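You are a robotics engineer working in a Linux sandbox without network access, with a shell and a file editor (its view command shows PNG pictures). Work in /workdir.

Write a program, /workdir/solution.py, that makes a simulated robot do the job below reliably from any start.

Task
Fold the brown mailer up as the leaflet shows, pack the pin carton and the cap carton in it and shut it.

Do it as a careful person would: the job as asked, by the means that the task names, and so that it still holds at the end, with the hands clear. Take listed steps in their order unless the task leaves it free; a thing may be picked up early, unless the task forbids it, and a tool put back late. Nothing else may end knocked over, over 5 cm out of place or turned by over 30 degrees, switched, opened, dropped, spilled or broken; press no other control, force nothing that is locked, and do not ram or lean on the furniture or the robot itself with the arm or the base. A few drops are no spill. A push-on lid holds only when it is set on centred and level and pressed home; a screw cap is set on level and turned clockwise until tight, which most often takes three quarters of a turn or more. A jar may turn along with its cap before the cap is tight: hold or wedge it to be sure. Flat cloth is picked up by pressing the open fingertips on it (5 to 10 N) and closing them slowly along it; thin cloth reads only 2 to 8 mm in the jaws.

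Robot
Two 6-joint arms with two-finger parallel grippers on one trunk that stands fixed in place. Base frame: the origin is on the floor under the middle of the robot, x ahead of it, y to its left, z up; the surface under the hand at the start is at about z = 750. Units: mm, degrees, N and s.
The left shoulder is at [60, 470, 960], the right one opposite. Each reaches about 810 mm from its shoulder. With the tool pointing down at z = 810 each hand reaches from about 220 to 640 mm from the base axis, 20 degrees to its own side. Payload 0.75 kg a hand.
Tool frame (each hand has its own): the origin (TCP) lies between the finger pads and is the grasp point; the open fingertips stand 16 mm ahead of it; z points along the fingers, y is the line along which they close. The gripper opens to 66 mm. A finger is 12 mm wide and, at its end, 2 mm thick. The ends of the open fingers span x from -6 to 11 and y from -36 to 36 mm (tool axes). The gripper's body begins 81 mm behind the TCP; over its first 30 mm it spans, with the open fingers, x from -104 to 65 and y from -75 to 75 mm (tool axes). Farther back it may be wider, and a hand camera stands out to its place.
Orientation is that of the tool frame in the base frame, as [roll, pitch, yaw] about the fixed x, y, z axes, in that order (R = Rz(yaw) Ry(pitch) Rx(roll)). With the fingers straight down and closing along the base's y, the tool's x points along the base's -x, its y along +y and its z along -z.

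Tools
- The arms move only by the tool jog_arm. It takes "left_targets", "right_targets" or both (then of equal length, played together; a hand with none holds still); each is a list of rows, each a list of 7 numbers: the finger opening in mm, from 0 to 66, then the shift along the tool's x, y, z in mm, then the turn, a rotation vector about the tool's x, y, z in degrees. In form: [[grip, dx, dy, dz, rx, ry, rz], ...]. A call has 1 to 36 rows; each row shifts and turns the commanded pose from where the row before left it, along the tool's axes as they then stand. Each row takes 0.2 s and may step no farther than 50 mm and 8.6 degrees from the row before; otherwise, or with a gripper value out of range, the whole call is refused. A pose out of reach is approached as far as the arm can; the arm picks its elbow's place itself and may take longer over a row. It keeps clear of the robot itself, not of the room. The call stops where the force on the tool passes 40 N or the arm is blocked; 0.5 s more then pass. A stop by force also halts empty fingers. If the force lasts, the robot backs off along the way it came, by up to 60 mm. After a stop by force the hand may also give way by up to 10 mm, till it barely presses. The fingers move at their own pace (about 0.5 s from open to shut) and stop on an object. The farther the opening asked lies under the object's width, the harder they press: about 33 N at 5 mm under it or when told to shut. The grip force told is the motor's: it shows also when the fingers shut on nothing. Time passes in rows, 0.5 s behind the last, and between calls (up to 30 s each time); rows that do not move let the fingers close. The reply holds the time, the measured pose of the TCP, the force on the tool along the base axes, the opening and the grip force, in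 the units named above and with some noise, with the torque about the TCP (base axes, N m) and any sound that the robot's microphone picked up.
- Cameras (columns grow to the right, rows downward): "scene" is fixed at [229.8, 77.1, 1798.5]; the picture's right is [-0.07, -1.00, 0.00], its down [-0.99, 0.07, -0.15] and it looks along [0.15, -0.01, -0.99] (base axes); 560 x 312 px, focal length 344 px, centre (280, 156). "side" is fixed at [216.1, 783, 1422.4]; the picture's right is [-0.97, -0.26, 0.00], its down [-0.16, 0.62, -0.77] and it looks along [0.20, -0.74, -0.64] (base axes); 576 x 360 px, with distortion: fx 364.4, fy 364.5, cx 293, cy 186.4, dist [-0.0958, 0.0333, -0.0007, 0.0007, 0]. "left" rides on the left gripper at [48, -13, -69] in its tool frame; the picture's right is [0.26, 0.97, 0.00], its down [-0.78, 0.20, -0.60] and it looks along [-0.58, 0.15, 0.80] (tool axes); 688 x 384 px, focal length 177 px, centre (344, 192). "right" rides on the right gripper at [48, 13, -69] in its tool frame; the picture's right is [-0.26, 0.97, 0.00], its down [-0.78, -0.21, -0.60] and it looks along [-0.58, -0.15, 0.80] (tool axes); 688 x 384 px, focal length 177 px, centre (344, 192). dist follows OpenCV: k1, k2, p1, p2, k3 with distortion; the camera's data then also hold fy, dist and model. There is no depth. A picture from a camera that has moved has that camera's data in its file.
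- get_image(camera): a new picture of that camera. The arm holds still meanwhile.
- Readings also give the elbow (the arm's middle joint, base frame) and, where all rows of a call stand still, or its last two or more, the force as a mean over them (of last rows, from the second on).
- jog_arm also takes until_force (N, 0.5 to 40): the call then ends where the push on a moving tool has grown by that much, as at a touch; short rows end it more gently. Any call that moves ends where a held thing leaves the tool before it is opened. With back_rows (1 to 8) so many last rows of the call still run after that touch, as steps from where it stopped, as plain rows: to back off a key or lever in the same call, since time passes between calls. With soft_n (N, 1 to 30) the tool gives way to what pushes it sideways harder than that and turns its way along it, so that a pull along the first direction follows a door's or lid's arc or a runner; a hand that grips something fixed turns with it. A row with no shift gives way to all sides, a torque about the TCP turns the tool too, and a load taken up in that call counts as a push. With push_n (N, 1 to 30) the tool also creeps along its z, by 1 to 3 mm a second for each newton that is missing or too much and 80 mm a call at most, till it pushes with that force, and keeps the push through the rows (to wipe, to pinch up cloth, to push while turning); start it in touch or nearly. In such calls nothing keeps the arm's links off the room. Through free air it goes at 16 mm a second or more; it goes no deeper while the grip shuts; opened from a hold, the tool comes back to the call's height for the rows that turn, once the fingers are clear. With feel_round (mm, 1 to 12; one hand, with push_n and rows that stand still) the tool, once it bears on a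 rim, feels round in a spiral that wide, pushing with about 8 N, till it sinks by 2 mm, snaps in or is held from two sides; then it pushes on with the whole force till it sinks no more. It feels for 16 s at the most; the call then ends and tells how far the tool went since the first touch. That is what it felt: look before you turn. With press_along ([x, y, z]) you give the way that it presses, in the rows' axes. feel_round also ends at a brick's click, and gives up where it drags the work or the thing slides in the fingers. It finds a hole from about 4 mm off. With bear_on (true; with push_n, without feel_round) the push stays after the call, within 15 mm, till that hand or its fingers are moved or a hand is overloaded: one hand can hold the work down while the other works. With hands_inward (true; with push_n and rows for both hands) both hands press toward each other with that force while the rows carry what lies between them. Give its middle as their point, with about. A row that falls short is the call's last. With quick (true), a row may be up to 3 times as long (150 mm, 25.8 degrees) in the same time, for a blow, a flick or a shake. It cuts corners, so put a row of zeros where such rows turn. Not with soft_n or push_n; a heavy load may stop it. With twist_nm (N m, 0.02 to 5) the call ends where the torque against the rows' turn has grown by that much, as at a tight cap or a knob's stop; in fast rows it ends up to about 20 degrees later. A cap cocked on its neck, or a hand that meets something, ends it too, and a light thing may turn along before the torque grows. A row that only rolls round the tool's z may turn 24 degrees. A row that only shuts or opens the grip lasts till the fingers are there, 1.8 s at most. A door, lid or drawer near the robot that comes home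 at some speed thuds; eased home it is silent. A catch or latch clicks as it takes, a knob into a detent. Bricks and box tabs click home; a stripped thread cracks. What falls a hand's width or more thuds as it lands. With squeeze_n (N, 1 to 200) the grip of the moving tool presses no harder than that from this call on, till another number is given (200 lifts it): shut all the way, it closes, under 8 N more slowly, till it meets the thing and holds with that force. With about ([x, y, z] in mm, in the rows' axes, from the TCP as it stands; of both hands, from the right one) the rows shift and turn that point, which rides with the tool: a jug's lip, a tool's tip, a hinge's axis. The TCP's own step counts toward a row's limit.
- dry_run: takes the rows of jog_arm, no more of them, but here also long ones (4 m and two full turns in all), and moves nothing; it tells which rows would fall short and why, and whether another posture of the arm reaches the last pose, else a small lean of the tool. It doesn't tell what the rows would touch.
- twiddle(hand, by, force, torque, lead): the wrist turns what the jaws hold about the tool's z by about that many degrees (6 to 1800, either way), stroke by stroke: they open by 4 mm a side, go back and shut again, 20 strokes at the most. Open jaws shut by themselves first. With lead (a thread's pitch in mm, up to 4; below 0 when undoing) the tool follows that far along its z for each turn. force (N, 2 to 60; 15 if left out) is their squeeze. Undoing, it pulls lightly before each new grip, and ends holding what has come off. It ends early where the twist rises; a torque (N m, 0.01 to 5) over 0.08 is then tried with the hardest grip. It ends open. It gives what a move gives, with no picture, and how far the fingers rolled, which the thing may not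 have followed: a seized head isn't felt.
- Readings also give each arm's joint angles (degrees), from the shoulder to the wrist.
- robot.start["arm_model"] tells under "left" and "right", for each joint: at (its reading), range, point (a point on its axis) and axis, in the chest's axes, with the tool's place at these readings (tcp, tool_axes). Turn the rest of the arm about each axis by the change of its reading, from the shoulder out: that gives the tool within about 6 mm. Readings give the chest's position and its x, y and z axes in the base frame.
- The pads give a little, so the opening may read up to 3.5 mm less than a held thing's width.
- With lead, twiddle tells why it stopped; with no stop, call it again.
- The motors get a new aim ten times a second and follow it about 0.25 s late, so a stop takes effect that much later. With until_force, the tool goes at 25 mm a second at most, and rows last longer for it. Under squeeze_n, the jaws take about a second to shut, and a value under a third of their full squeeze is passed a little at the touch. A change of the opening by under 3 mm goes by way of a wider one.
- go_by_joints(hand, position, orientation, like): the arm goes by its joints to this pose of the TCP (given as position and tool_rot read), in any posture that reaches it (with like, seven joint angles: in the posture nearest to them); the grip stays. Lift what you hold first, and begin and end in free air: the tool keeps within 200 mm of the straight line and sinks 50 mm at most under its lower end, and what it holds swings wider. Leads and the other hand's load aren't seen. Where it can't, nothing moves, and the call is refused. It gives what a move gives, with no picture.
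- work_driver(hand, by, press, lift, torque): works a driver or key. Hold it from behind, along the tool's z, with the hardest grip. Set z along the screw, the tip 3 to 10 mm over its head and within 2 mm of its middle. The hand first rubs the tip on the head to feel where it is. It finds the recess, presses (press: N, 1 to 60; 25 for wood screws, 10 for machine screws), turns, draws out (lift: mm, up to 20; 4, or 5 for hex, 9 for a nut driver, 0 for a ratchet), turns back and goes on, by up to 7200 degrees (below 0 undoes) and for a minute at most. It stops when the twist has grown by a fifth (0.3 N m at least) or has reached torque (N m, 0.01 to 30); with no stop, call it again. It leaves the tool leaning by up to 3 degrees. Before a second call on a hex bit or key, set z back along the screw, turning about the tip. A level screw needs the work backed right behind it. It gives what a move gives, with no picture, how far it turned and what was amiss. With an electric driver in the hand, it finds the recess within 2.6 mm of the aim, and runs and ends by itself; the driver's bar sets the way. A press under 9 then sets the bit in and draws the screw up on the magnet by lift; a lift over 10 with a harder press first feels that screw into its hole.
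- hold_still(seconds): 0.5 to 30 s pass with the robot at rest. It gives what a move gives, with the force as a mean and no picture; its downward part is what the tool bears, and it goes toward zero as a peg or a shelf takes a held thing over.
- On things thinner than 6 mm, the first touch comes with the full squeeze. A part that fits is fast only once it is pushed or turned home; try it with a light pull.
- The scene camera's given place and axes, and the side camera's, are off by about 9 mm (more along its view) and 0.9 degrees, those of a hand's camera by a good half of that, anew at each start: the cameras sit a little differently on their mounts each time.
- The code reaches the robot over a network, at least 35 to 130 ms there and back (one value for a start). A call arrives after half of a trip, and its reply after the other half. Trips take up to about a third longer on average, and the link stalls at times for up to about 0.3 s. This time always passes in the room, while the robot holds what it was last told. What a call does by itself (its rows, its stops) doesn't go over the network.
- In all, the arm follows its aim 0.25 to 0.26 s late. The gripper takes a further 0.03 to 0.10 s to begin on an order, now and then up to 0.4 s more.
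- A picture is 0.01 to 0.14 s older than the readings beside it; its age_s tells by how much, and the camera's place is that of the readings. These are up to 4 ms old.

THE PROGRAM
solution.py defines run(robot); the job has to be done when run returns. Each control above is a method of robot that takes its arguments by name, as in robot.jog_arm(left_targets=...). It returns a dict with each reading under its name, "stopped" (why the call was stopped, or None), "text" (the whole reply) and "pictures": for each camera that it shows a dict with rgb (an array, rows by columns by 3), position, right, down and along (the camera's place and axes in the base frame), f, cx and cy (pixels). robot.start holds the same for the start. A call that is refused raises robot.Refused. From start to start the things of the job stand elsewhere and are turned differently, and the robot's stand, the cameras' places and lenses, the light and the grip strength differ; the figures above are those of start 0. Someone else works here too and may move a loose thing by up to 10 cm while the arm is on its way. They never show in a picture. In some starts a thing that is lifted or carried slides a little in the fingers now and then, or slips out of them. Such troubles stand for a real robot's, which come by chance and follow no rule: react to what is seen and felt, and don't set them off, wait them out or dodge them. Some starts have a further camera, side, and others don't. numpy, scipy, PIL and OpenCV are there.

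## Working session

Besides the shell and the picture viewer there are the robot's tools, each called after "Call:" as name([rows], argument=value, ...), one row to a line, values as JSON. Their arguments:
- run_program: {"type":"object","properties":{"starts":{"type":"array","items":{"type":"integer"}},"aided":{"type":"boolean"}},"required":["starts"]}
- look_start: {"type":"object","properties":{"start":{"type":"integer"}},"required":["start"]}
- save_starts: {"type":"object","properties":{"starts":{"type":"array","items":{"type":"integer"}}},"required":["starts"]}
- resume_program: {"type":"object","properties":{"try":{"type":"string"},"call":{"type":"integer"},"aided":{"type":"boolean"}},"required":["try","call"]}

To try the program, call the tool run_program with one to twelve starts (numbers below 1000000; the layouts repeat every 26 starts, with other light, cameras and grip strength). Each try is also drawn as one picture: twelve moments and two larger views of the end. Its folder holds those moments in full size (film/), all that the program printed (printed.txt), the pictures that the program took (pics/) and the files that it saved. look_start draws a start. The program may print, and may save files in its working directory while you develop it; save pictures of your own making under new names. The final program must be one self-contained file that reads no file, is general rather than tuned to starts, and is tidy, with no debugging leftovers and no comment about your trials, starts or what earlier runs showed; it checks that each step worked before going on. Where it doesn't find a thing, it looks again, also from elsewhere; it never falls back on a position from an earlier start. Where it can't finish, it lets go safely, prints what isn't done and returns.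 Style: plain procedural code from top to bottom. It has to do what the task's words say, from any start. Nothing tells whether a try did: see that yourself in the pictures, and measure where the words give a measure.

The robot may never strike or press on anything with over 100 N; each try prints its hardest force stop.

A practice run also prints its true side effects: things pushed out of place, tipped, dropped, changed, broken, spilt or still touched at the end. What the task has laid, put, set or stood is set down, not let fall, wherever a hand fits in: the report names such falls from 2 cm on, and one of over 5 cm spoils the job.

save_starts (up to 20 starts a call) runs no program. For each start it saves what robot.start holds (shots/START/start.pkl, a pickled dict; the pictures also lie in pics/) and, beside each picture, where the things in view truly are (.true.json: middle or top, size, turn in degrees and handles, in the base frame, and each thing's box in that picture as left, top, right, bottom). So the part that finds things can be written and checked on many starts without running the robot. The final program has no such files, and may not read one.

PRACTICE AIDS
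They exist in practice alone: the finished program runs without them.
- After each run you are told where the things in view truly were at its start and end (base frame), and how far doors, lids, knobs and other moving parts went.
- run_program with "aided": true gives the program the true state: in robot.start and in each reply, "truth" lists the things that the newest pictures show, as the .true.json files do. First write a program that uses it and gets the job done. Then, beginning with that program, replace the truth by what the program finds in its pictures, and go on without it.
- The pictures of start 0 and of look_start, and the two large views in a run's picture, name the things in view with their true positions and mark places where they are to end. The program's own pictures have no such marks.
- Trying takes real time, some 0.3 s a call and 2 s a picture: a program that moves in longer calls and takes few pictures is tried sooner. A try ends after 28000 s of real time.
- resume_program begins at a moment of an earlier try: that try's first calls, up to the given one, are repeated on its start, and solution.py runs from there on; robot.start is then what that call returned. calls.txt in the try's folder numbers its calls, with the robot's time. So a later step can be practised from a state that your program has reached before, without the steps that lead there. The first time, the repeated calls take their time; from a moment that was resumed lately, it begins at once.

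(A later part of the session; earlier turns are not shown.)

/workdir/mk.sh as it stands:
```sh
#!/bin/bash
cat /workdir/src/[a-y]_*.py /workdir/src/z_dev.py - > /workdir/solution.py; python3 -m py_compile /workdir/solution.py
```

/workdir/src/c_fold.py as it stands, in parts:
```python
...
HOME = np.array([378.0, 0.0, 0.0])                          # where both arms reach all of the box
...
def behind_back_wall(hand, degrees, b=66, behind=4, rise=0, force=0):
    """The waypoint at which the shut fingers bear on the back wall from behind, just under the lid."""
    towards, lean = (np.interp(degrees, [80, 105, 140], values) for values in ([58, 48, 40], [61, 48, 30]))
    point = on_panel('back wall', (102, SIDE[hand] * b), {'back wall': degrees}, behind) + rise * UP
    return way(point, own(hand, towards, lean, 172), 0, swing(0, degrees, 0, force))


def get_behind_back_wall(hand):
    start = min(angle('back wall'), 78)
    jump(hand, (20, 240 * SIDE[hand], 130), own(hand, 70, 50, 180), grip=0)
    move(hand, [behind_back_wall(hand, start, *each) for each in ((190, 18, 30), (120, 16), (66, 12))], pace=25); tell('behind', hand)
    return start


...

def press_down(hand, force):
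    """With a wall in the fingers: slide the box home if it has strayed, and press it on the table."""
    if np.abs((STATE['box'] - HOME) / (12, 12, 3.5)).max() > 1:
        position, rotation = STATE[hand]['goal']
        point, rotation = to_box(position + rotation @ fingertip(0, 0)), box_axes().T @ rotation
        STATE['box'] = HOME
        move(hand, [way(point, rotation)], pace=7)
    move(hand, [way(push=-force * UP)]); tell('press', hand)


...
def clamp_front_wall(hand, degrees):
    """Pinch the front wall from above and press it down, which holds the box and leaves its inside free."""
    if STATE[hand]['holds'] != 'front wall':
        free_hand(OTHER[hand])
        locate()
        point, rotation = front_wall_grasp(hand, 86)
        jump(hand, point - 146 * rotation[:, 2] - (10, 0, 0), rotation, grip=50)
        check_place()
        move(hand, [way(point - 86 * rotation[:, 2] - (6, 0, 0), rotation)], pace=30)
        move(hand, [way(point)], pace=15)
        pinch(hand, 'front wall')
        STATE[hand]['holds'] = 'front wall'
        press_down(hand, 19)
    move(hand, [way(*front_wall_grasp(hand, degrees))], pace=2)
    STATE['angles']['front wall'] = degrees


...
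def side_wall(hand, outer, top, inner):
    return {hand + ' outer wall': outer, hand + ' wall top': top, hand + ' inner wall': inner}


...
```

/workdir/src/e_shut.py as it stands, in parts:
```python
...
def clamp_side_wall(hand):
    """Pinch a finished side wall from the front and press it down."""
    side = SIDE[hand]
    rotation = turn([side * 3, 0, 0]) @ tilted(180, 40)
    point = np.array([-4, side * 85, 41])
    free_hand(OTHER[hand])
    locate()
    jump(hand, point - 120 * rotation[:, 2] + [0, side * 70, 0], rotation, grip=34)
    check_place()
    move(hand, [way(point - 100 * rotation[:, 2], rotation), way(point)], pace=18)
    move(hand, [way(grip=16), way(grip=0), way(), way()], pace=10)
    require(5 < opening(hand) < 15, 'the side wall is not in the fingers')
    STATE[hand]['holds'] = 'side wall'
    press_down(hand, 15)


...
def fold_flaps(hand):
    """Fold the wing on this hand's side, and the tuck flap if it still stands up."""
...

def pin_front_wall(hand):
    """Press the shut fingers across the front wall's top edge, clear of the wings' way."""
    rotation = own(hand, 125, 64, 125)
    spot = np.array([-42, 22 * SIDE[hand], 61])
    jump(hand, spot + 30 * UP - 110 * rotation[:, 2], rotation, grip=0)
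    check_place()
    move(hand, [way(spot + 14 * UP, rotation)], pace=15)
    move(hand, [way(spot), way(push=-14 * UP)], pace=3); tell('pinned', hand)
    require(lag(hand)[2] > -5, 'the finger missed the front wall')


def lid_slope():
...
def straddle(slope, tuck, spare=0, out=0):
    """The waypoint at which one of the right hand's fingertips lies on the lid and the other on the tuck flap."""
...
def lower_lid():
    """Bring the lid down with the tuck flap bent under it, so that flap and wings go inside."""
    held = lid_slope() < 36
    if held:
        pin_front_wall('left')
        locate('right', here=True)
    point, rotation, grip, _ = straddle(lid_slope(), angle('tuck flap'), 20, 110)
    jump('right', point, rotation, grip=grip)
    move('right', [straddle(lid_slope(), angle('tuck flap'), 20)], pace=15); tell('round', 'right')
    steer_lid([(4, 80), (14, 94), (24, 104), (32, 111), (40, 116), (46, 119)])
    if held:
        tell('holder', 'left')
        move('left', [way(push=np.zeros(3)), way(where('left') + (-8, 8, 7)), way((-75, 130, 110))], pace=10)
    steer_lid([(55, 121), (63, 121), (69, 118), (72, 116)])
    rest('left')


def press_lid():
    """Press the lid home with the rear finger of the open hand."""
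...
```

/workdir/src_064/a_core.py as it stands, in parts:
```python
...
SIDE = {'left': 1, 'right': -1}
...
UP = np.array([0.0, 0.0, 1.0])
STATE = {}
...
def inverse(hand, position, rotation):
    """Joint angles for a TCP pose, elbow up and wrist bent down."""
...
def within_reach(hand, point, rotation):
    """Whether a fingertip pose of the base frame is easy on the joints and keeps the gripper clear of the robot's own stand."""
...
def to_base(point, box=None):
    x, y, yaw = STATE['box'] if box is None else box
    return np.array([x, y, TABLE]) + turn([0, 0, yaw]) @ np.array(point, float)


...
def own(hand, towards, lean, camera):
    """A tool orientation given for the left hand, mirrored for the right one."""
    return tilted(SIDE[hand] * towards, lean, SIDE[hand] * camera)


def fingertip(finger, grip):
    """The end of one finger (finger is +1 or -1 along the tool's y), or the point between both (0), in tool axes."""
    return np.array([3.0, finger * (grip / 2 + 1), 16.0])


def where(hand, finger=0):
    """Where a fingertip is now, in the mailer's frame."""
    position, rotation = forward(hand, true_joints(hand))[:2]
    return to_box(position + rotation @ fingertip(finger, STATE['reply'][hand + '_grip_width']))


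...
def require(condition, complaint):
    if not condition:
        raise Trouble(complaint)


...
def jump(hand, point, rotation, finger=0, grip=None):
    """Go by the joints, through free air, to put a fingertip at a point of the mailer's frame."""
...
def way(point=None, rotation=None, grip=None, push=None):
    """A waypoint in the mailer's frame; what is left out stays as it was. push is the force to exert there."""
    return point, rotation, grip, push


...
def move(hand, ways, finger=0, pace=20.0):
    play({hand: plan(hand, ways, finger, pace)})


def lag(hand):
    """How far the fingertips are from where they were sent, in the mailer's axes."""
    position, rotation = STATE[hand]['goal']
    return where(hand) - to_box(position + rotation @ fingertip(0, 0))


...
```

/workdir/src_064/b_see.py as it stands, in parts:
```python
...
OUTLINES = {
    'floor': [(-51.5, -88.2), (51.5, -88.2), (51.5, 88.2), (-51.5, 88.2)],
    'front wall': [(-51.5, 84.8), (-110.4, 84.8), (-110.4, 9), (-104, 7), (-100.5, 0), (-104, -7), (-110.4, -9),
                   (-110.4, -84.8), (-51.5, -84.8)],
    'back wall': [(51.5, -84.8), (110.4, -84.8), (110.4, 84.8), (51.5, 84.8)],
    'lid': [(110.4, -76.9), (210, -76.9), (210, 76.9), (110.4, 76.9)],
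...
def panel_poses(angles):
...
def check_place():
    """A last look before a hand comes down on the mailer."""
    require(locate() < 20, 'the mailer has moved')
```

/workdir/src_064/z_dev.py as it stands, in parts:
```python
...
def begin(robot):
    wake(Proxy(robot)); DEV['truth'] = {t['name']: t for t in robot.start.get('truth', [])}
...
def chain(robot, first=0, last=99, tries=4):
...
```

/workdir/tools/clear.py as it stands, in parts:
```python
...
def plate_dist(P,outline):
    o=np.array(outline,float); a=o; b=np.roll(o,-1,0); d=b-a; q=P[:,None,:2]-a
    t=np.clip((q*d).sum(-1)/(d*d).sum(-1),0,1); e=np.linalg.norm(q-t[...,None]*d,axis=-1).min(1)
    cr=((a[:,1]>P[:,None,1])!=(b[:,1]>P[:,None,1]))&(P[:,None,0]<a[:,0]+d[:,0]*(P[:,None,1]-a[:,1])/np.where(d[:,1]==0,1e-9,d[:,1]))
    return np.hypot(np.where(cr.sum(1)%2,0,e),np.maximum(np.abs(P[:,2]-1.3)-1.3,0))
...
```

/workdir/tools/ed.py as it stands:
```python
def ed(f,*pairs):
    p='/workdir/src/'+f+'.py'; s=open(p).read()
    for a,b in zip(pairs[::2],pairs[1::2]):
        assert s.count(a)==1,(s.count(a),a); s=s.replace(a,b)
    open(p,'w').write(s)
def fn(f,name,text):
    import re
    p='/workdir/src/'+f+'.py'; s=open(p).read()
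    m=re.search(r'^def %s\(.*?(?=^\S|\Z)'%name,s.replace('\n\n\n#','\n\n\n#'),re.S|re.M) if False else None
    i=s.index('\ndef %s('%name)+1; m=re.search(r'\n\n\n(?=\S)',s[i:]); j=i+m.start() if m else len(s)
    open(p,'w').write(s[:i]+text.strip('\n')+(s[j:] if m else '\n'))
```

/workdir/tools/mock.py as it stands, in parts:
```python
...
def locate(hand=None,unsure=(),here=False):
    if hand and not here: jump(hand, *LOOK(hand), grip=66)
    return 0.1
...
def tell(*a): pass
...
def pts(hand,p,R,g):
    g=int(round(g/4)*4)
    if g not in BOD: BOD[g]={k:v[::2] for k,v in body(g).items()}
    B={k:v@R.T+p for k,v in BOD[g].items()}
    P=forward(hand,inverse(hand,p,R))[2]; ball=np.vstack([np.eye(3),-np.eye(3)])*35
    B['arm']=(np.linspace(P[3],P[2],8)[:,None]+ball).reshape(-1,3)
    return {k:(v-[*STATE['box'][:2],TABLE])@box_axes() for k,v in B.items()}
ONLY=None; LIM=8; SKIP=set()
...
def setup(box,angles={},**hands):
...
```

```bash
cd /workdir && python3 - <<'EOF'
exec(open('/workdir/tools/ed.py').read())
ed('c_fold','([52, 48, 40], [60, 48, 30])','([58, 48, 40], [61, 48, 30])','((190, 22, 30), (120, 20), (66, 14))','((190, 18, 30), (120, 16), (66, 12))')
EOF
sed -i 's/for x in (326,366)/for x in ()/; s/for x in (402,432)/for x in ()/' /tmp/m5.py; python3 tools/mock.py < /tmp/m5.py
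```

```text
-- prop left
prop_back_wall:221 l move t/back wall 0@2; t/lid 0@2; t/Lwing 0@3; f/Lwing 0@3; t/Lback ear 0@3; f/lid 0@6; f/back wall 3@6; f/Lback ear 4@6; cam/Lwing 0@6
prop_back_wall:222 l move f/back wall 3@0; f/lid 0@1; f/Lwing 0@0; f/Lback ear 5@0; t/back wall 0@0; t/lid 0@0; t/Lwing 0@0; t/Lback ear 0@0; cam/Lwing 0@0
prop_back_wall:223>leave_back_wall:204 l move t/back wall 4@0; t/lid 5@0; t/Lwing 7@0; t/Lback ear 7@1
lift_side_wall:374 l move t/Lback ear 1@17; t/Lfront ear 3@17
-- prop right
prop_back_wall:221 r move t/back wall 0@2; t/lid 0@2; t/Rwing 0@3; f/lid 0@6; f/Rwing 0@3; t/Rback ear 0@3; f/back wall 3@6; f/Rback ear 4@6; cam/Rwing 0@6
prop_back_wall:222 r move f/lid 0@1; f/Rwing 0@0; t/back wall 0@0; t/lid 0@0; t/Rwing 0@0; f/back wall 3@0; f/Rback ear 5@0; t/Rback ear 0@0; cam/Rwing 0@0
prop_back_wall:223>leave_back_wall:204 r move t/back wall 4@0; t/lid 5@0; t/Rwing 7@0; t/Rback ear 7@1
lift_side_wall:374 r move t/Rback ear 1@17; t/Rfront ear 3@17
-- stow left [560. 267.  90.] True
stow:181 l move f/Linner wall 7@0
-- stow right [ 560. -267.  -90.] True
stow:178 r move f/Rinner wall 4@13; f/Rwall top 5@13
stow:181 r move f/Rinner wall 7@0
-- stow left [470. 330.  40.] True
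stow:181 l move f/Linner wall 7@0
-- stow left [470. 330. 180.] True
stow:181 l move f/Linner wall 7@0
-- stow right [ 332. -337.  -30.] True
stow:171 r move dummy/robot 29@0
stow:178 r move f/Rinner wall 4@13; f/Rwall top 5@13
stow:181 r move f/Rinner wall 7@0
-- stow right [ 300. -337. -170.] True
stow:178 r move f/Rinner wall 4@13; f/Rwall top 5@13
stow:181 r move f/Rinner wall 7@0
-- stow left [306. 330. 170.] True
stow:181 l move f/Linner wall 7@0
-- shut
lower_lid:109>pin_front_wall:72 l JUMP q5=164 q7=172 cam/robot 20@13Traceback (most recent call last):
  File "/workdir/tools/mock.py", line 76, in <module>
    exec(sys.stdin.read())
    ~~~~^^^^^^^^^^^^^^^^^^
  File "<string>", line 17, in <module>
  File "/workdir/src/e_shut.py", line 109, in lower_lid
    pin_front_wall('left')
    ~~~~~~~~~~~~~~^^^^^^^^
  File "/workdir/src/e_shut.py", line 72, in pin_front_wall
    jump(hand, spot + 30 * UP - 110 * rotation[:, 2], rotation, grip=0)
    ~~~~^^^^^^^^^^^^^^^^^^^^^^^^^^^^^^^^^^^^^^^^^^^^^^^^^^^^^^^^^^^^^^^
  File "<string>", line 221, in jump
  File "<string>", line 153, in require
Trouble: the left hand cannot reach there
```

```bash
cd /workdir && cat > /tmp/m6.py <<'E'
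setup((378,0,0),{})
for x in (366,390):
  STATE['box']=np.array([x,0,0.])
  for t,l,c in ((125,64,125),(118,64,118),(125,60,125),(125,64,100),(125,64,150)):
    R=own('left',t,l,c)
    print(x,t,l,c,*[str(inverse('left',to_base(p)-R@fingertip(0,0),R)[2:].round(0))+str(within_reach('left',to_base(p),R))[0] for p in ((-42,22,61),(-47,62,111),(-60,130,120))])
E
python3 tools/mock.py < /tmp/m6.py
```

```text
366 125 64 125 [ 125.  170.   41. -176.]F [ 134.  174.   37. -177.]F [ 147. -178.   42.  179.]F
366 118 64 118 [ 125. -175.   41.  178.]F [ 134. -169.   37.  174.]F [ 147. -160.   42.  172.]F
366 125 60 125 [ 124.  169.   34. -174.]F [ 132.  173.   29. -176.]F [ 146. -178.   34.  179.]F
366 125 64 100 [ 125.  170.   41. -151.]F [ 134.  173.   37. -152.]F [ 147. -178.   42. -156.]F
366 125 64 150 [125. 170.  41. 159.]F [134. 174.  37. 158.]F [ 147. -177.   42.  154.]F
390 125 64 125 [ 122.  175.   39. -178.]F [ 131.  179.   35. -180.]F [ 144. -171.   40.  176.]F
390 118 64 118 [ 122. -169.   39.  175.]F [ 131. -163.   36.  171.]F [ 143. -154.   41.  168.]F
390 125 60 125 [ 121.  174.   32. -177.]F [ 129.  179.   28. -180.]F [ 143. -170.   32.  175.]F
390 125 64 100 [ 122.  175.   39. -152.]F [ 131.  179.   35. -154.]F [ 144. -172.   40. -159.]F
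390 125 64 150 [122. 175.  39. 157.]F [131. 180.  35. 155.]F [ 144. -171.   40.  151.]F
```

```bash
cd /workdir && cat > /tmp/m6.py <<'E'
LOCK={**side_wall('left',90,82,98),**side_wall('right',90,82,98),'front wall':89,'back wall':89,**{s+' %s ear'%e:88 for s in SIDE for e in('back','front')},'left wing':88,'right wing':88,'tuck flap':72}
setup((378,0,0),LOCK)
stages=[(0,72),(14,94),(24,104),(32,111),(40,116),(46,119)]
RH=[]
for sl,tk in stages:
    pt,R,g,_=straddle(sl,tk,20 if sl==0 else 0); P=np.vstack(list(pts('right',to_base(pt)-R@fingertip(0,0),R,g).values())); RH.append(P)
T=cKDTree(np.vstack(RH))
res=[]
for t in (100,110,140,150,160,175):
  for l in (45,55,64,72):
    for dc in (0,45,90,135,180,-135,-90,-45):
      for b in (22,38):
        R=own('left',t,l,t+dc); ok=True; qs=[]; rob=999
        for x in (368,388):
            STATE['box']=np.array([x,0,0.])
            for p in ((-44,b,61),(-50,b+40,110)):
                pos=to_base(p)-R@fingertip(0,0); q=inverse('left',pos,R); qs.append(q)
                ok&=q[2]>36 and 20<q[4]<112 and abs(q[3])<155 and abs(q[5])<150
        if not ok: continue
        STATE['box']=np.array([368,0,0.]); B=pts('left',to_base((-44,b,61))-R@fingertip(0,0),R,0)
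        W=np.vstack(list(B.values()))+[368,0,0]; rob=np.hypot(np.maximum(W[:,0]-180,0),np.maximum(W[:,2]-115,0)).min()
        if rob<22: continue
        A=np.vstack(list(B.values())); oth=T.query(A)[0].min(); card=99
        for sl,tk in stages:
            poses=panel_poses({**LOCK,'lid':sl,'tuck flap':tk})
            for n in ('left wing','lid','tuck flap'): card=min(card,plate_dist((A-poses[n][1])@poses[n][0],OUTLINES[n]).min())
        poses=panel_poses(LOCK); side=min(plate_dist((A-poses[n][1])@poses[n][0],OUTLINES[n]).min() for n in ('left wall top','left outer wall'))
        if card>5 and oth>10 and side>4: print(t,l,dc,b,'q',qs[0][2:].round(0),qs[1][2:].round(0),'rob %d oth %d card %d side %d tab %d'%(rob,oth,card,side,A[:,2].min()))
E
python3 tools/mock.py < /tmp/m6.py
```

```text
150 45 0 38 q [ 113.   87.   27. -117.] [ 122.   80.   26. -108.] rob 27 oth 12 card 10 side 24 tab 56
```

```bash
cd /workdir && sed -i 's/if card>5 and oth>10 and side>4: print/if card>1 and oth>1 and side>1: print/; s/for t in (100,110,140,150,160,175)/for t in (95,102,108,142,150,160,175)/; s/for l in (45,55,64,72)/for l in (45,52,58,64,72)/; s/for dc in (0,45,90,135,180,-135,-90,-45)/for dc in (0,25,50,90,135,180,-135,-90,-50,-25)/; s/if rob<22: continue/if rob<12: continue/; s/for b in (22,38)/for b in (10,24,38)/' /tmp/m6.py; python3 tools/mock.py < /tmp/m6.py
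```

```text
108 52 90 24 q [ 119. -139.   23.   63.] [ 127. -125.   22.   51.] rob 54 oth 58 card 1 side 12 tab 58
108 52 90 38 q [ 122. -139.   25.   64.] [ 129. -124.   23.   52.] rob 54 oth 70 card 2 side 7 tab 58
108 52 180 10 q [ 117. -141.   22.  -26.] [ 125. -127.   20.  -38.] rob 38 oth 45 card 1 side 16 tab 43
108 52 180 24 q [ 120. -141.   24.  -25.] [ 128. -127.   22.  -37.] rob 38 oth 55 card 1 side 12 tab 43
108 52 180 38 q [ 123. -140.   25.  -24.] [ 130. -126.   23.  -36.] rob 38 oth 66 card 1 side 8 tab 43
108 58 90 10 q [ 119. -149.   31.   72.] [ 128. -139.   29.   65.] rob 53 oth 48 card 1 side 10 tab 46
108 58 90 24 q [ 122. -148.   33.   73.] [ 130. -138.   30.   65.] rob 53 oth 59 card 2 side 6 tab 46
108 58 90 38 q [ 124. -147.   34.   73.] [ 132. -136.   32.   65.] rob 53 oth 70 card 2 side 3 tab 46
108 58 180 10 q [ 120. -150.   31.  -17.] [ 128. -141.   29.  -24.] rob 37 oth 45 card 1 side 9 tab 26
108 58 180 24 q [ 122. -149.   33.  -16.] [ 131. -139.   31.  -24.] rob 37 oth 55 card 1 side 6 tab 26
108 58 180 38 q [ 125. -148.   35.  -16.] [ 133. -138.   32.  -24.] rob 37 oth 67 card 2 side 3 tab 26
108 64 90 10 q [ 121. -153.   41.   78.] [ 130. -146.   38.   73.] rob 52 oth 49 card 2 side 3 tab 33
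108 64 90 24 q [ 124. -152.   42.   78.] [ 132. -145.   40.   73.] rob 52 oth 59 card 2 side 1 tab 33
108 64 180 10 q [ 122. -154.   41.  -12.] [ 131. -147.   39.  -16.] rob 35 oth 46 card 2 side 2 tab 10
108 64 180 24 q [ 124. -153.   43.  -11.] [ 133. -146.   40.  -16.] rob 35 oth 56 card 2 side 1 tab 10
142 52 0 10 q [ 114.  113.   27. -137.] [ 123.  109.   25. -130.] rob 15 oth 16 card 10 side 36 tab 56
142 52 0 24 q [ 117.  117.   27. -140.] [ 125.  112.   25. -133.] rob 15 oth 21 card 10 side 27 tab 56
142 52 0 38 q [ 120.  121.   28. -144.] [ 128.  116.   25. -137.] rob 15 oth 29 card 10 side 18 tab 56
142 52 90 10 q [114. 115.  27. 132.] [123. 110.  25. 138.] rob 22 oth 43 card 10 side 34 tab 58
142 52 90 24 q [117. 119.  27. 128.] [126. 114.  25. 135.] rob 22 oth 54 card 10 side 26 tab 58
142 52 90 38 q [121. 123.  28. 124.] [129. 118.  25. 132.] rob 22 oth 65 card 10 side 18 tab 58
150 45 0 10 q [ 107.   80.   28. -110.] [ 116.   75.   28. -103.] rob 27 oth 2 card 10 side 44 tab 56
150 45 0 24 q [ 110.   83.   27. -113.] [ 119.   77.   27. -105.] rob 27 oth 4 card 10 side 33 tab 56
150 45 0 38 q [ 113.   87.   27. -117.] [ 122.   80.   26. -108.] rob 27 oth 12 card 10 side 24 tab 56
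150 45 25 10 q [ 107.   80.   28. -135.] [ 116.   75.   28. -128.] rob 26 oth 24 card 12 side 48 tab 56
150 45 25 24 q [ 110.   84.   27. -139.] [ 119.   78.   27. -131.] rob 26 oth 31 card 12 side 37 tab 56
150 45 25 38 q [ 114.   87.   27. -142.] [ 122.   80.   26. -133.] rob 26 oth 42 card 12 side 27 tab 56
150 45 -90 10 q [107.  80.  28. -21.] [116.  75.  28. -14.] rob 12 oth 33 card 10 side 47 tab 59
150 45 -90 24 q [110.  84.  28. -24.] [119.  78.  27. -16.] rob 12 oth 44 card 10 side 36 tab 59
150 45 -90 38 q [113.  87.  27. -28.] [122.  80.  27. -19.] rob 12 oth 50 card 10 side 25 tab 59
150 52 0 10 q [ 110.   98.   33. -129.] [ 119.   95.   32. -124.] rob 15 oth 14 card 12 side 42 tab 56
150 52 0 24 q [ 113.  102.   33. -133.] [ 122.   98.   31. -127.] rob 15 oth 19 card 12 side 32 tab 56
150 52 0 38 q [ 117.  105.   33. -136.] [ 125.  100.   31. -129.] rob 15 oth 25 card 12 side 23 tab 56
150 52 90 10 q [111. 100.  33. 139.] [120.  96.  32. 144.] rob 13 oth 42 card 12 side 42 tab 58
150 52 90 24 q [114. 103.  33. 136.] [123.  99.  31. 142.] rob 13 oth 52 card 12 side 32 tab 58
150 52 90 38 q [117. 106.  33. 132.] [126. 102.  31. 139.] rob 13 oth 62 card 12 side 23 tab 58
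160 45 0 10 q [ 102.   71.   37. -110.] [ 111.   68.   37. -105.] rob 23 oth 2 card 12 side 51 tab 56
160 45 0 24 q [ 105.   73.   36. -112.] [ 114.   70.   36. -107.] rob 23 oth 3 card 12 side 39 tab 56
160 45 0 38 q [ 109.   76.   35. -115.] [ 117.   72.   35. -109.] rob 23 oth 9 card 12 side 29 tab 56
160 45 25 10 q [ 102.   71.   37. -135.] [ 111.   68.   37. -130.] rob 25 oth 15 card 13 side 52 tab 56
160 45 25 24 q [ 106.   73.   36. -137.] [ 115.   70.   36. -132.] rob 25 oth 20 card 13 side 41 tab 56
160 45 25 38 q [ 109.   76.   35. -140.] [ 118.   72.   35. -134.] rob 25 oth 30 card 13 side 30 tab 56
160 52 0 10 q [ 104.   84.   41. -124.] [ 114.   82.   40. -121.] rob 19 oth 12 card 13 side 50 tab 56
160 52 0 24 q [ 108.   87.   40. -127.] [ 117.   84.   40. -123.] rob 19 oth 16 card 13 side 39 tab 56
160 52 0 38 q [ 111.   89.   40. -130.] [ 121.   86.   39. -125.] rob 19 oth 21 card 13 side 28 tab 56
160 52 25 10 q [ 105.   85.   41. -149.] [ 114.   82.   40. -146.] rob 20 oth 22 card 14 side 51 tab 56
175 45 0 10 q [  92.   60.   51. -111.] [ 102.   59.   51. -109.] rob 22 oth 1 card 13 side 60 tab 56
175 45 0 38 q [ 100.   63.   48. -115.] [ 109.   61.   49. -112.] rob 22 oth 2 card 13 side 35 tab 56
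175 45 25 10 q [  93.   60.   50. -136.] [ 103.   59.   51. -134.] rob 21 oth 1 card 12 side 57 tab 56
175 45 25 24 q [  96.   61.   49. -138.] [ 106.   60.   50. -136.] rob 21 oth 3 card 12 side 45 tab 56
175 45 25 38 q [ 100.   63.   48. -140.] [ 110.   62.   49. -137.] rob 21 oth 14 card 12 side 33 tab 56
175 45 -25 10 q [ 92.  60.  51. -86.] [102.  59.  51. -84.] rob 20 oth 1 card 12 side 56 tab 56
175 45 -25 24 q [ 96.  61.  49. -88.] [106.  60.  50. -86.] rob 20 oth 2 card 12 side 44 tab 56
175 45 -25 38 q [ 99.  63.  48. -90.] [109.  61.  49. -87.] rob 20 oth 3 card 12 side 32 tab 56
175 52 0 10 q [  94.   69.   54. -121.] [ 104.   69.   54. -119.] rob 19 oth 8 card 15 side 60 tab 56
175 52 0 24 q [  98.   71.   53. -123.] [ 108.   70.   53. -121.] rob 19 oth 11 card 15 side 47 tab 56
175 52 0 38 q [ 101.   72.   52. -125.] [ 111.   71.   52. -123.] rob 19 oth 16 card 15 side 35 tab 56
```

```bash
cd /workdir && python3 - <<'EOF'
exec(open('/workdir/tools/ed.py').read())
fn('e_shut','pin_front_wall','''
def pin_front_wall(hand):
    """Press the shut fingers across the front wall's top edge, clear of the wings' way."""
    rotation = own(hand, 145, 48, 235)
    spot = np.array([-42, 20 * SIDE[hand], 58])
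    jump(hand, (-55, 70 * SIDE[hand], 115), rotation, grip=0)
    check_place()
    move(hand, [way(spot + 16 * UP, rotation)], pace=15)
    move(hand, [way(spot), way(push=-14 * UP)], pace=3); tell('pinned', hand)
    require(lag(hand)[2] > -5, 'the finger missed the front wall')
''')
ed('e_shut',"way(where('left') + (-8, 8, 7)), way((-75, 130, 110))], pace=10)","way(where('left') + (-6, 6, 8)), way((-62, 60, 85)), way((-62, 150, 130))], pace=12)",
"    press_down(hand, 15)","    press_down(hand, 15, HOME + (16, 0, 0))")
ed('c_fold','def press_down(hand, force):','def press_down(hand, force, home):',"if np.abs((STATE['box'] - HOME) / (12, 12, 3.5))","if np.abs((STATE['box'] - home) / (10, 12, 3.5))","        STATE['box'] = HOME\n","        STATE['box'] = home\n","press_down(hand, 19)","press_down(hand, 19, HOME)")
EOF
cat > /tmp/m5.py <<'E'
def opening(h): return {'carton':STATE[h]['grip']+5}.get(STATE[h]['holds'],max(8,STATE[h]['grip']))
LOCK={**side_wall('left',90,82,98),**side_wall('right',90,82,98),'front wall':89,'back wall':87,**{s+' %s ear'%e:88 for s in SIDE for e in('back','front')}}
for x in (385,403):
  print('-- flaps',x); setup((x,0,0),LOCK); ONLY='JUMP'; fold_flaps('left'); fold_flaps('right'); ONLY=None
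  print('-- shut'); setup((x,0,0),{**LOCK,'left wing':88,'right wing':88,'tuck flap':72}); locate('right'); lower_lid(); press_lid()
E
python3 tools/mock.py < /tmp/m5.py
```

```text
-- flaps 385
-- shut
lower_lid:109>pin_front_wall:75 l move t/front wall 0@5; f/front wall 5@5
lower_lid:113 r move t/tuck flap 0@7; t/lid 0@7
lower_lid:114>steer_lid:99 r move f/tuck flap 0@2; t/tuck flap 0@0; f/lid 0@3; t/lid 0@0; f/Rwing 6@3
lower_lid:114>steer_lid:99 r move f/tuck flap 0@1; t/tuck flap 0@0; f/lid 0@3; t/lid 0@0; f/Rwing 4@5
lower_lid:114>steer_lid:99 r move f/tuck flap 0@4; t/tuck flap 0@0; f/lid 0@3; t/lid 0@0; f/Rwing 5@4
lower_lid:114>steer_lid:99 r move f/tuck flap 5@3; t/tuck flap 0@0; f/lid 0@3; t/lid 0@0
lower_lid:114>steer_lid:99 r move f/tuck flap 7@3; t/tuck flap 0@0; f/lid 0@3; t/lid 0@0
lower_lid:114>steer_lid:99 r move t/tuck flap 0@0; f/lid 2@2; t/lid 0@0
lower_lid:117 l move f/front wall 5@0; t/front wall 0@0; t/tuck flap 6@0; rail/robot 18@8
lower_lid:118>steer_lid:99 r move t/tuck flap 0@0; f/lid 0@3; t/lid 0@0; f/tuck flap 3@3
lower_lid:118>steer_lid:99 r move t/tuck flap 0@0; f/lid 0@3; t/lid 0@0; f/tuck flap 5@3
lower_lid:118>steer_lid:99 r move t/tuck flap 1@0; t/lid 0@0; t/front wall 6@1; f/lid 4@1
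lower_lid:118>steer_lid:99 r move t/front wall 1@0; t/tuck flap 1@0; t/lid 0@0
press_lid:133 r move t/front wall 0@1; t/tuck flap 1@0; t/lid 0@0
press_lid:134 r move f/lid 2@2; t/lid 0@0
press_lid:136 r move f/lid 2@0; t/lid 0@0
-- flaps 403
-- shut
lower_lid:109>pin_front_wall:75 l move t/front wall 0@5; f/front wall 5@5
lower_lid:113 r move t/tuck flap 0@7; t/lid 0@7
lower_lid:114>steer_lid:99 r move f/tuck flap 0@2; t/tuck flap 0@0; f/lid 0@3; t/lid 0@0; f/Rwing 6@3
lower_lid:114>steer_lid:99 r move f/tuck flap 0@1; t/tuck flap 0@0; f/lid 0@3; t/lid 0@0; f/Rwing 4@5
lower_lid:114>steer_lid:99 r move f/tuck flap 0@4; t/tuck flap 0@0; f/lid 0@3; t/lid 0@0; f/Rwing 5@4
lower_lid:114>steer_lid:99 r move f/tuck flap 5@3; t/tuck flap 0@0; f/lid 0@3; t/lid 0@0
lower_lid:114>steer_lid:99 r move f/tuck flap 7@3; t/tuck flap 0@0; f/lid 0@3; t/lid 0@0
lower_lid:114>steer_lid:99 r move t/tuck flap 0@0; f/lid 2@2; t/lid 0@0
lower_lid:117 l move f/front wall 5@0; t/front wall 0@0; t/tuck flap 6@0
lower_lid:118>steer_lid:99 r move t/tuck flap 0@0; f/lid 0@3; t/lid 0@0; f/tuck flap 3@3
lower_lid:118>steer_lid:99 r move t/tuck flap 0@0; f/lid 0@3; t/lid 0@0; f/tuck flap 5@3
lower_lid:118>steer_lid:99 r move t/tuck flap 1@0; t/lid 0@0; t/front wall 6@1; f/lid 4@1
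lower_lid:118>steer_lid:99 r move t/front wall 1@0; t/tuck flap 1@0; t/lid 0@0
press_lid:133 r move t/front wall 0@1; t/tuck flap 1@0; t/lid 0@0
press_lid:134 r move f/lid 2@2; t/lid 0@0
press_lid:136 r move f/lid 2@0; t/lid 0@0
```

```bash
cd /workdir && python3 - <<'EOF'
exec(open('/workdir/tools/ed.py').read())
ed('e_shut',"way((-62, 60, 85)), way((-62, 150, 130))","way((-52, 50, 95)), way((-55, 150, 145))")
EOF
python3 tools/mock.py < /tmp/m5.py | grep " l "
./mk.sh <<'E'
def trial(robot): begin(robot); chain(robot,0,99,3)
E
cp -r src src_066
```

```text
lower_lid:109>pin_front_wall:75 l move t/front wall 0@5; f/front wall 5@5
lower_lid:117 l move f/front wall 5@0; t/front wall 0@0; t/tuck flap 6@0; rail/robot 30@7
lower_lid:109>pin_front_wall:75 l move t/front wall 0@5; f/front wall 5@5
lower_lid:117 l move q6=14..22 f/front wall 5@0; t/front wall 0@0; t/tuck flap 6@0
lower_lid:119 l JUMP q6=14..77 
```

Call:
run_program(starts=[0,2,4,6,8,9,11,14,15,16,19,21], aided=true)

```text
start 0: the program ran to its end; ended at 900 s after 370 calls; force stops 0; side effects: none; picture: runs/066_start0/film.png
truly, at the start (base frame, mm): brown mailer middle [386.0, 25.0, 751.0], turned -61.0 degrees; pin carton middle [337.0, 367.0, 758.0], turned -127.0 degrees; brown mailer inside top [390.0, 27.0, 753.0], turned -61.0 degrees; cap carton middle [389.0, -240.0, 759.0], turned -34.0 degrees; brown mailer left lid wing middle [480.0, 189.0, 751.0], turned to 0.0 degrees (shut 90.0, open 0.0); brown mailer left back ear middle [404.0, 158.0, 751.0], turned to 0.0 degrees (shut 90.0, open 0.0); brown mailer left inner wall middle [298.0, 185.0, 751.0], turned to -0.0 degrees (shut 90.0, open 0.0); brown mailer left wall top middle [314.0, 157.0, 751.0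], turned to -0.0 degrees (shut 90.0, open 0.0); brown mailer left outer wall middle [329.0, 129.0, 751.0], turned to -0.0 degrees (shut 90.0, open 0.0); brown mailer lid middle [527.0, 102.0, 751.0], turned to -0.0 degrees (shut 90.0, open 0.0); brown mailer front wall middle [315.0, -14.0, 751.0], turned to 0.0 degrees (shut 90.0, open 0.0); brown mailer back wall middle [457.0, 64.0, 751.0], turned to -0.0 degrees (shut 90.0, open 0.0); brown mailer right front ear middle [368.0, -107.0, 751.0], turned to -0.0 degrees (shut 90.0, open 0.0); brown mailer tuck flap middle [593.0, 139.0, 751.0], turned to -0.0 degrees (shut 90.0, open 0.0); brown mailer left front ear middle [265.0, 81.0, 751.0], turned to -0.0 degrees (shut 90.0, open 0.0); brown mailer right outer wall middle [443.0, -78.0, 751.0], turned to -0.0 degrees (shut 90.0, open 0.0)
truly, at the end (base frame, mm): brown mailer middle [376.0, 2.0, 751.0], turned -88.0 degrees; pin carton middle [462.0, 360.0, 758.0], turned -139.0 degrees; brown mailer inside top [380.0, 2.0, 753.0], turned -88.0 degrees; cap carton middle [469.0, -312.0, 759.0], turned -40.0 degrees; green plug middle [295.0, -505.0, 757.0], turned -90.0 degrees; red plug middle [367.0, -505.0, 757.0], turned -90.0 degrees; white plug middle [331.0, -583.0, 757.0], turned -90.0 degrees; blue plug middle [403.0, -585.0, 757.0], turned -90.0 degrees; black plug middle [439.0, -503.0, 757.0], turned -90.0 degrees; yellow plug middle [475.0, -585.0, 757.0], turned -90.0 degrees; brown mailer left inner wall middle [368.0, 184.0, 764.0], turned to 0.5 degrees (shut 90.0, open 0.0); brown mailer right inner wall middle [384.0, -181.0, 752.0], turned to 0.1 degrees (shut 90.0, open 0.0); brown mailer left wall top middle [370.0, 152.0, 759.0], turned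 to 0.3 degrees (shut 90.0, open 0.0); brown mailer right wall top middle [383.0, -149.0, 752.0], turned to 0.0 degrees (shut 90.0, open 0.0)
truly, parts that move: brown mailer left lid wing turns from 90 (shut) to 0 (open) degrees: 0 at the start, 0 to 0.3 on the way, 0.2 at the end; brown mailer left back ear turns from 90 (shut) to 0 (open) degrees: 0 at the start, -43.7 to 143.9 on the way, 84.6 at the end; brown mailer left inner wall turns from 90 (shut) to 0 (open) degrees: -0 at the start, -0.1 to 9.5 on the way, 0.5 at the end; brown mailer left wall top turns from 90 (shut) to 0 (open) degrees: -0 at the start, -0 to 10.4 on the way, 0.3 at the end; brown mailer left outer wall turns from 90 (shut) to 0 (open) degrees: -0 at the start, -0.1 to 22 on the way, 7.2 at the end; brown mailer lid turns from 90 (shut) to 0 (open) degrees: -0 at the start, -1.5 to 1.1 on the way, -0.2 at the end; brown mailer front wall turns from 90 (shut) to 0 (open) degrees: 0 at the start, 0 to 139.3 on the way, 82.9 at the end; brown mailer back wall turns from 90 (shut) to 0 (open) degrees: -0 at the start, -0 to 152.1 on the way, 88.4 at the end
SUMMARY step 7 t 899.5 real 1428 ['7:the side flap lies flat', '7:the side flap lies flat', '7:the side flap lies flat'] [-4 1 1 y0]

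start 2: the program ran to its end; ended at 908 s after 374 calls; force stops 0; side effects: none; picture: runs/066_start2/film.png
truly, at the start (base frame, mm): brown mailer middle [390.0, 0.0, 751.0], turned -114.0 degrees; pin carton middle [494.0, 417.0, 758.0], turned 158.0 degrees; brown mailer inside top [394.0, -2.0, 753.0], turned -114.0 degrees; cap carton middle [373.0, -272.0, 759.0], turned 87.0 degrees; brown mailer right front ear middle [273.0, -65.0, 751.0], turned to -0.0 degrees (shut 90.0, open 0.0); brown mailer right outer wall middle [341.0, -107.0, 751.0], turned to -0.0 degrees (shut 90.0, open 0.0); brown mailer right wall top middle [328.0, -137.0, 751.0], turned to -0.0 degrees (shut 90.0, open 0.0); brown mailer right inner wall middle [315.0, -166.0, 751.0], turned to -0.0 degrees (shut 90.0, open 0.0); brown mailer front wall middle [317.0, 33.0, 751.0], turned to 0.0 degrees (shut 90.0, open 0.0); brown mailer right back ear middle [418.0, -131.0, 751.0], turned to 0.0 degrees (shut 90.0, open 0.0); brown mailer back wall middle [464.0, -34.0, 751.0], turned to -0.0 degrees (shut 90.0, open 0.0); brown mailer left front ear middle [362.0, 131.0, 751.0], turned to -0.0 degrees (shut 90.0, open 0.0); brown mailer left inner wall middle [466.0, 166.0, 751.0], turned to -0.0 degrees (shut 90.0, open 0.0); brown mailer left wall top middle [453.0, 137.0, 751.0], turned to -0.0 degrees (shut 90.0, open 0.0); brown mailer right lid wing middle [496.0, -156.0, 751.0], turned to 0.0 degrees (shut 90.0, open 0.0); brown mailer left outer wall middle [439.0, 107.0, 751.0], turned to -0.0 degrees (shut 90.0, open 0.0)
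truly, at the end (base frame, mm): brown mailer middle [371.0, -3.0, 751.0], turned -90.0 degrees; pin carton middle [494.0, 417.0, 758.0], turned 158.0 degrees; brown mailer inside top [375.0, -3.0, 753.0], turned -90.0 degrees; cap carton middle [472.0, -316.0, 759.0], turned 140.0 degrees; white plug middle [331.0, -533.0, 757.0], turned -90.0 degrees; green plug middle [295.0, -455.0, 757.0], turned -90.0 degrees; red plug middle [367.0, -455.0, 757.0], turned -90.0 degrees; blue plug middle [403.0, -535.0, 757.0], turned -90.0 degrees; black plug middle [439.0, -453.0, 757.0], turned -90.0 degrees; yellow plug middle [475.0, -535.0, 757.0], turned -90.0 degrees; brown mailer left inner wall middle [371.0, 179.0, 764.0], turned to 0.6 degrees (shut 90.0, open 0.0); brown mailer right inner wall middle [370.0, -186.0, 753.0], turned to -0.1 degrees (shut 90.0, open 0.0); brown mailer right wall top middle [370.0, -154.0, 752.0], turned to -0.0 degrees (shut 90.0, open 0.0); brown mailer left wall top middle [371.0, 147.0, 759.0], turned to 0.4 degrees (shut 90.0, open 0.0)
truly, parts that move: brown mailer right front ear turns from 90 (shut) to 0 (open) degrees: -0 at the start, -5.7 to 148.1 on the way, 87 at the end; brown mailer right outer wall turns from 90 (shut) to 0 (open) degrees: -0 at the start, -1.5 to 0.8 on the way, 0.7 at the end; brown mailer right wall top turns from 90 (shut) to 0 (open) degrees: -0 at the start, -0.5 to -0 on the way, -0 at the end; brown mailer right inner wall turns from 90 (shut) to 0 (open) degrees: -0 at the start, -0.2 to -0 on the way, -0.1 at the end; brown mailer front wall turns from 90 (shut) to 0 (open) degrees: 0 at the start, 0 to 137.5 on the way, 81.8 at the end; brown mailer right back ear turns from 90 (shut)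 to 0 (open) degrees: 0 at the start, -42.6 to 144 on the way, 84.6 at the end; brown mailer back wall turns from 90 (shut) to 0 (open) degrees: -0 at the start, -0 to 151.8 on the way, 88.1 at the end; brown mailer left front ear turns from 90 (shut) to 0 (open) degrees: -0 at the start, -5.7 to 143.3 on the way, 84.3 at the end
SUMMARY step 7 t 908.1 real 1397 ['7:the side flap lies flat', '7:the side flap lies flat', '7:the side flap lies flat'] [0 -2 1 y1]

start 4: the program ran to its end; ended at 920 s after 370 calls; force stops 0; side effects: none; picture: runs/066_start4/film.png
truly, at the start (base frame, mm): brown mailer middle [307.0, 38.0, 751.0], turned -110.0 degrees; pin carton middle [419.0, 330.0, 758.0], turned -1.0 degrees; brown mailer inside top [311.0, 37.0, 753.0], turned -110.0 degrees; cap carton middle [497.0, -163.0, 759.0], turned 172.0 degrees; brown mailer right back ear middle [345.0, -90.0, 751.0], turned to 0.0 degrees (shut 90.0, open 0.0); brown mailer right outer wall middle [267.0, -73.0, 751.0], turned to -0.0 degrees (shut 90.0, open 0.0); brown mailer right lid wing middle [425.0, -109.0, 751.0], turned to 0.0 degrees (shut 90.0, open 0.0); brown mailer right wall top middle [256.0, -104.0, 751.0], turned to -0.0 degrees (shut 90.0, open 0.0); brown mailer back wall middle [383.0, 11.0, 751.0], turned to -0.0 degrees (shut 90.0, open 0.0); brown mailer right inner wall middle [245.0, -134.0, 751.0], turned to -0.0 degrees (shut 90.0, open 0.0); brown mailer lid middle [458.0, -16.0, 751.0], turned to -0.0 degrees (shut 90.0, open 0.0); brown mailer right front ear middle [196.0, -36.0, 751.0], turned to -0.0 degrees (shut 90.0, open 0.0); brown mailer left inner wall middle [369.0, 210.0, 751.0], turned to -0.0 degrees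 (shut 90.0, open 0.0); brown mailer left wall top middle [358.0, 180.0, 751.0], turned to -0.0 degrees (shut 90.0, open 0.0); brown mailer front wall middle [231.0, 65.0, 751.0], turned to 0.0 degrees (shut 90.0, open 0.0); brown mailer left outer wall middle [347.0, 149.0, 751.0], turned to -0.0 degrees (shut 90.0, open 0.0)
truly, at the end (base frame, mm): brown mailer middle [381.0, 1.0, 751.0], turned -88.0 degrees; pin carton middle [469.0, 329.0, 758.0], turned 41.0 degrees; brown mailer inside top [385.0, 1.0, 753.0], turned -88.0 degrees; cap carton middle [492.0, -311.0, 759.0], turned 141.0 degrees; green plug middle [295.0, -555.0, 757.0], turned -90.0 degrees; red plug middle [367.0, -555.0, 757.0], turned -90.0 degrees; white plug middle [331.0, -633.0, 757.0], turned -90.0 degrees; black plug middle [439.0, -553.0, 757.0], turned -90.0 degrees; blue plug middle [403.0, -635.0, 757.0], turned -90.0 degrees; yellow plug middle [475.0, -635.0, 757.0], turned -90.0 degrees; brown mailer right inner wall middle [387.0, -182.0, 752.0], turned to 0.1 degrees (shut 90.0, open 0.0); brown mailer left inner wall middle [375.0, 182.0, 760.0], turned to 17.7 degrees (shut 90.0, open 0.0); brown mailer right wall top middle [386.0, -150.0, 752.0], turned to -0.0 degrees (shut 90.0, open 0.0)
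truly, parts that move: brown mailer right back ear turns from 90 (shut) to 0 (open) degrees: 0 at the start, -37.4 to 144.7 on the way, 85.1 at the end; brown mailer right outer wall turns from 90 (shut) to 0 (open) degrees: -0 at the start, -1.4 to 0.5 on the way, 0.4 at the end; brown mailer right lid wing turns from 90 (shut) to 0 (open) degrees: 0 at the start, -11 to 44.3 on the way, -0.9 at the end; brown mailer right wall top turns from 90 (shut) to 0 (open) degrees: -0 at the start, -0.5 to 0.1 on the way, -0 at the end; brown mailer back wall turns from 90 (shut) to 0 (open) degrees: -0 at the start, -0 to 150.5 on the way, 87.9 at the end; brown mailer right inner wall turns from 90 (shut) to 0 (open) degrees: -0 at the start, -0.2 to 0.2 on the way, 0.1 at the end; brown mailer lid turns from 90 (shut) to 0 (open) degrees: -0 at the start, -0 to 3.8 on the way, 2.7 at the end; brown mailer right front ear turns from 90 (shut) to 0 (open) degrees: -0 at the start, -8.1 to 143.4 on the way, 84.3 at the end
SUMMARY step 7 t 920.4 real 1402 ['7:the side flap lies flat', '7:the side flap lies flat', '7:the side flap lies flat'] [2 1 1 y2] Lin=18

start 6: the program ran to its end; ended at 881 s after 358 calls; force stops 0; side effects: none; picture: runs/066_start6/film.png
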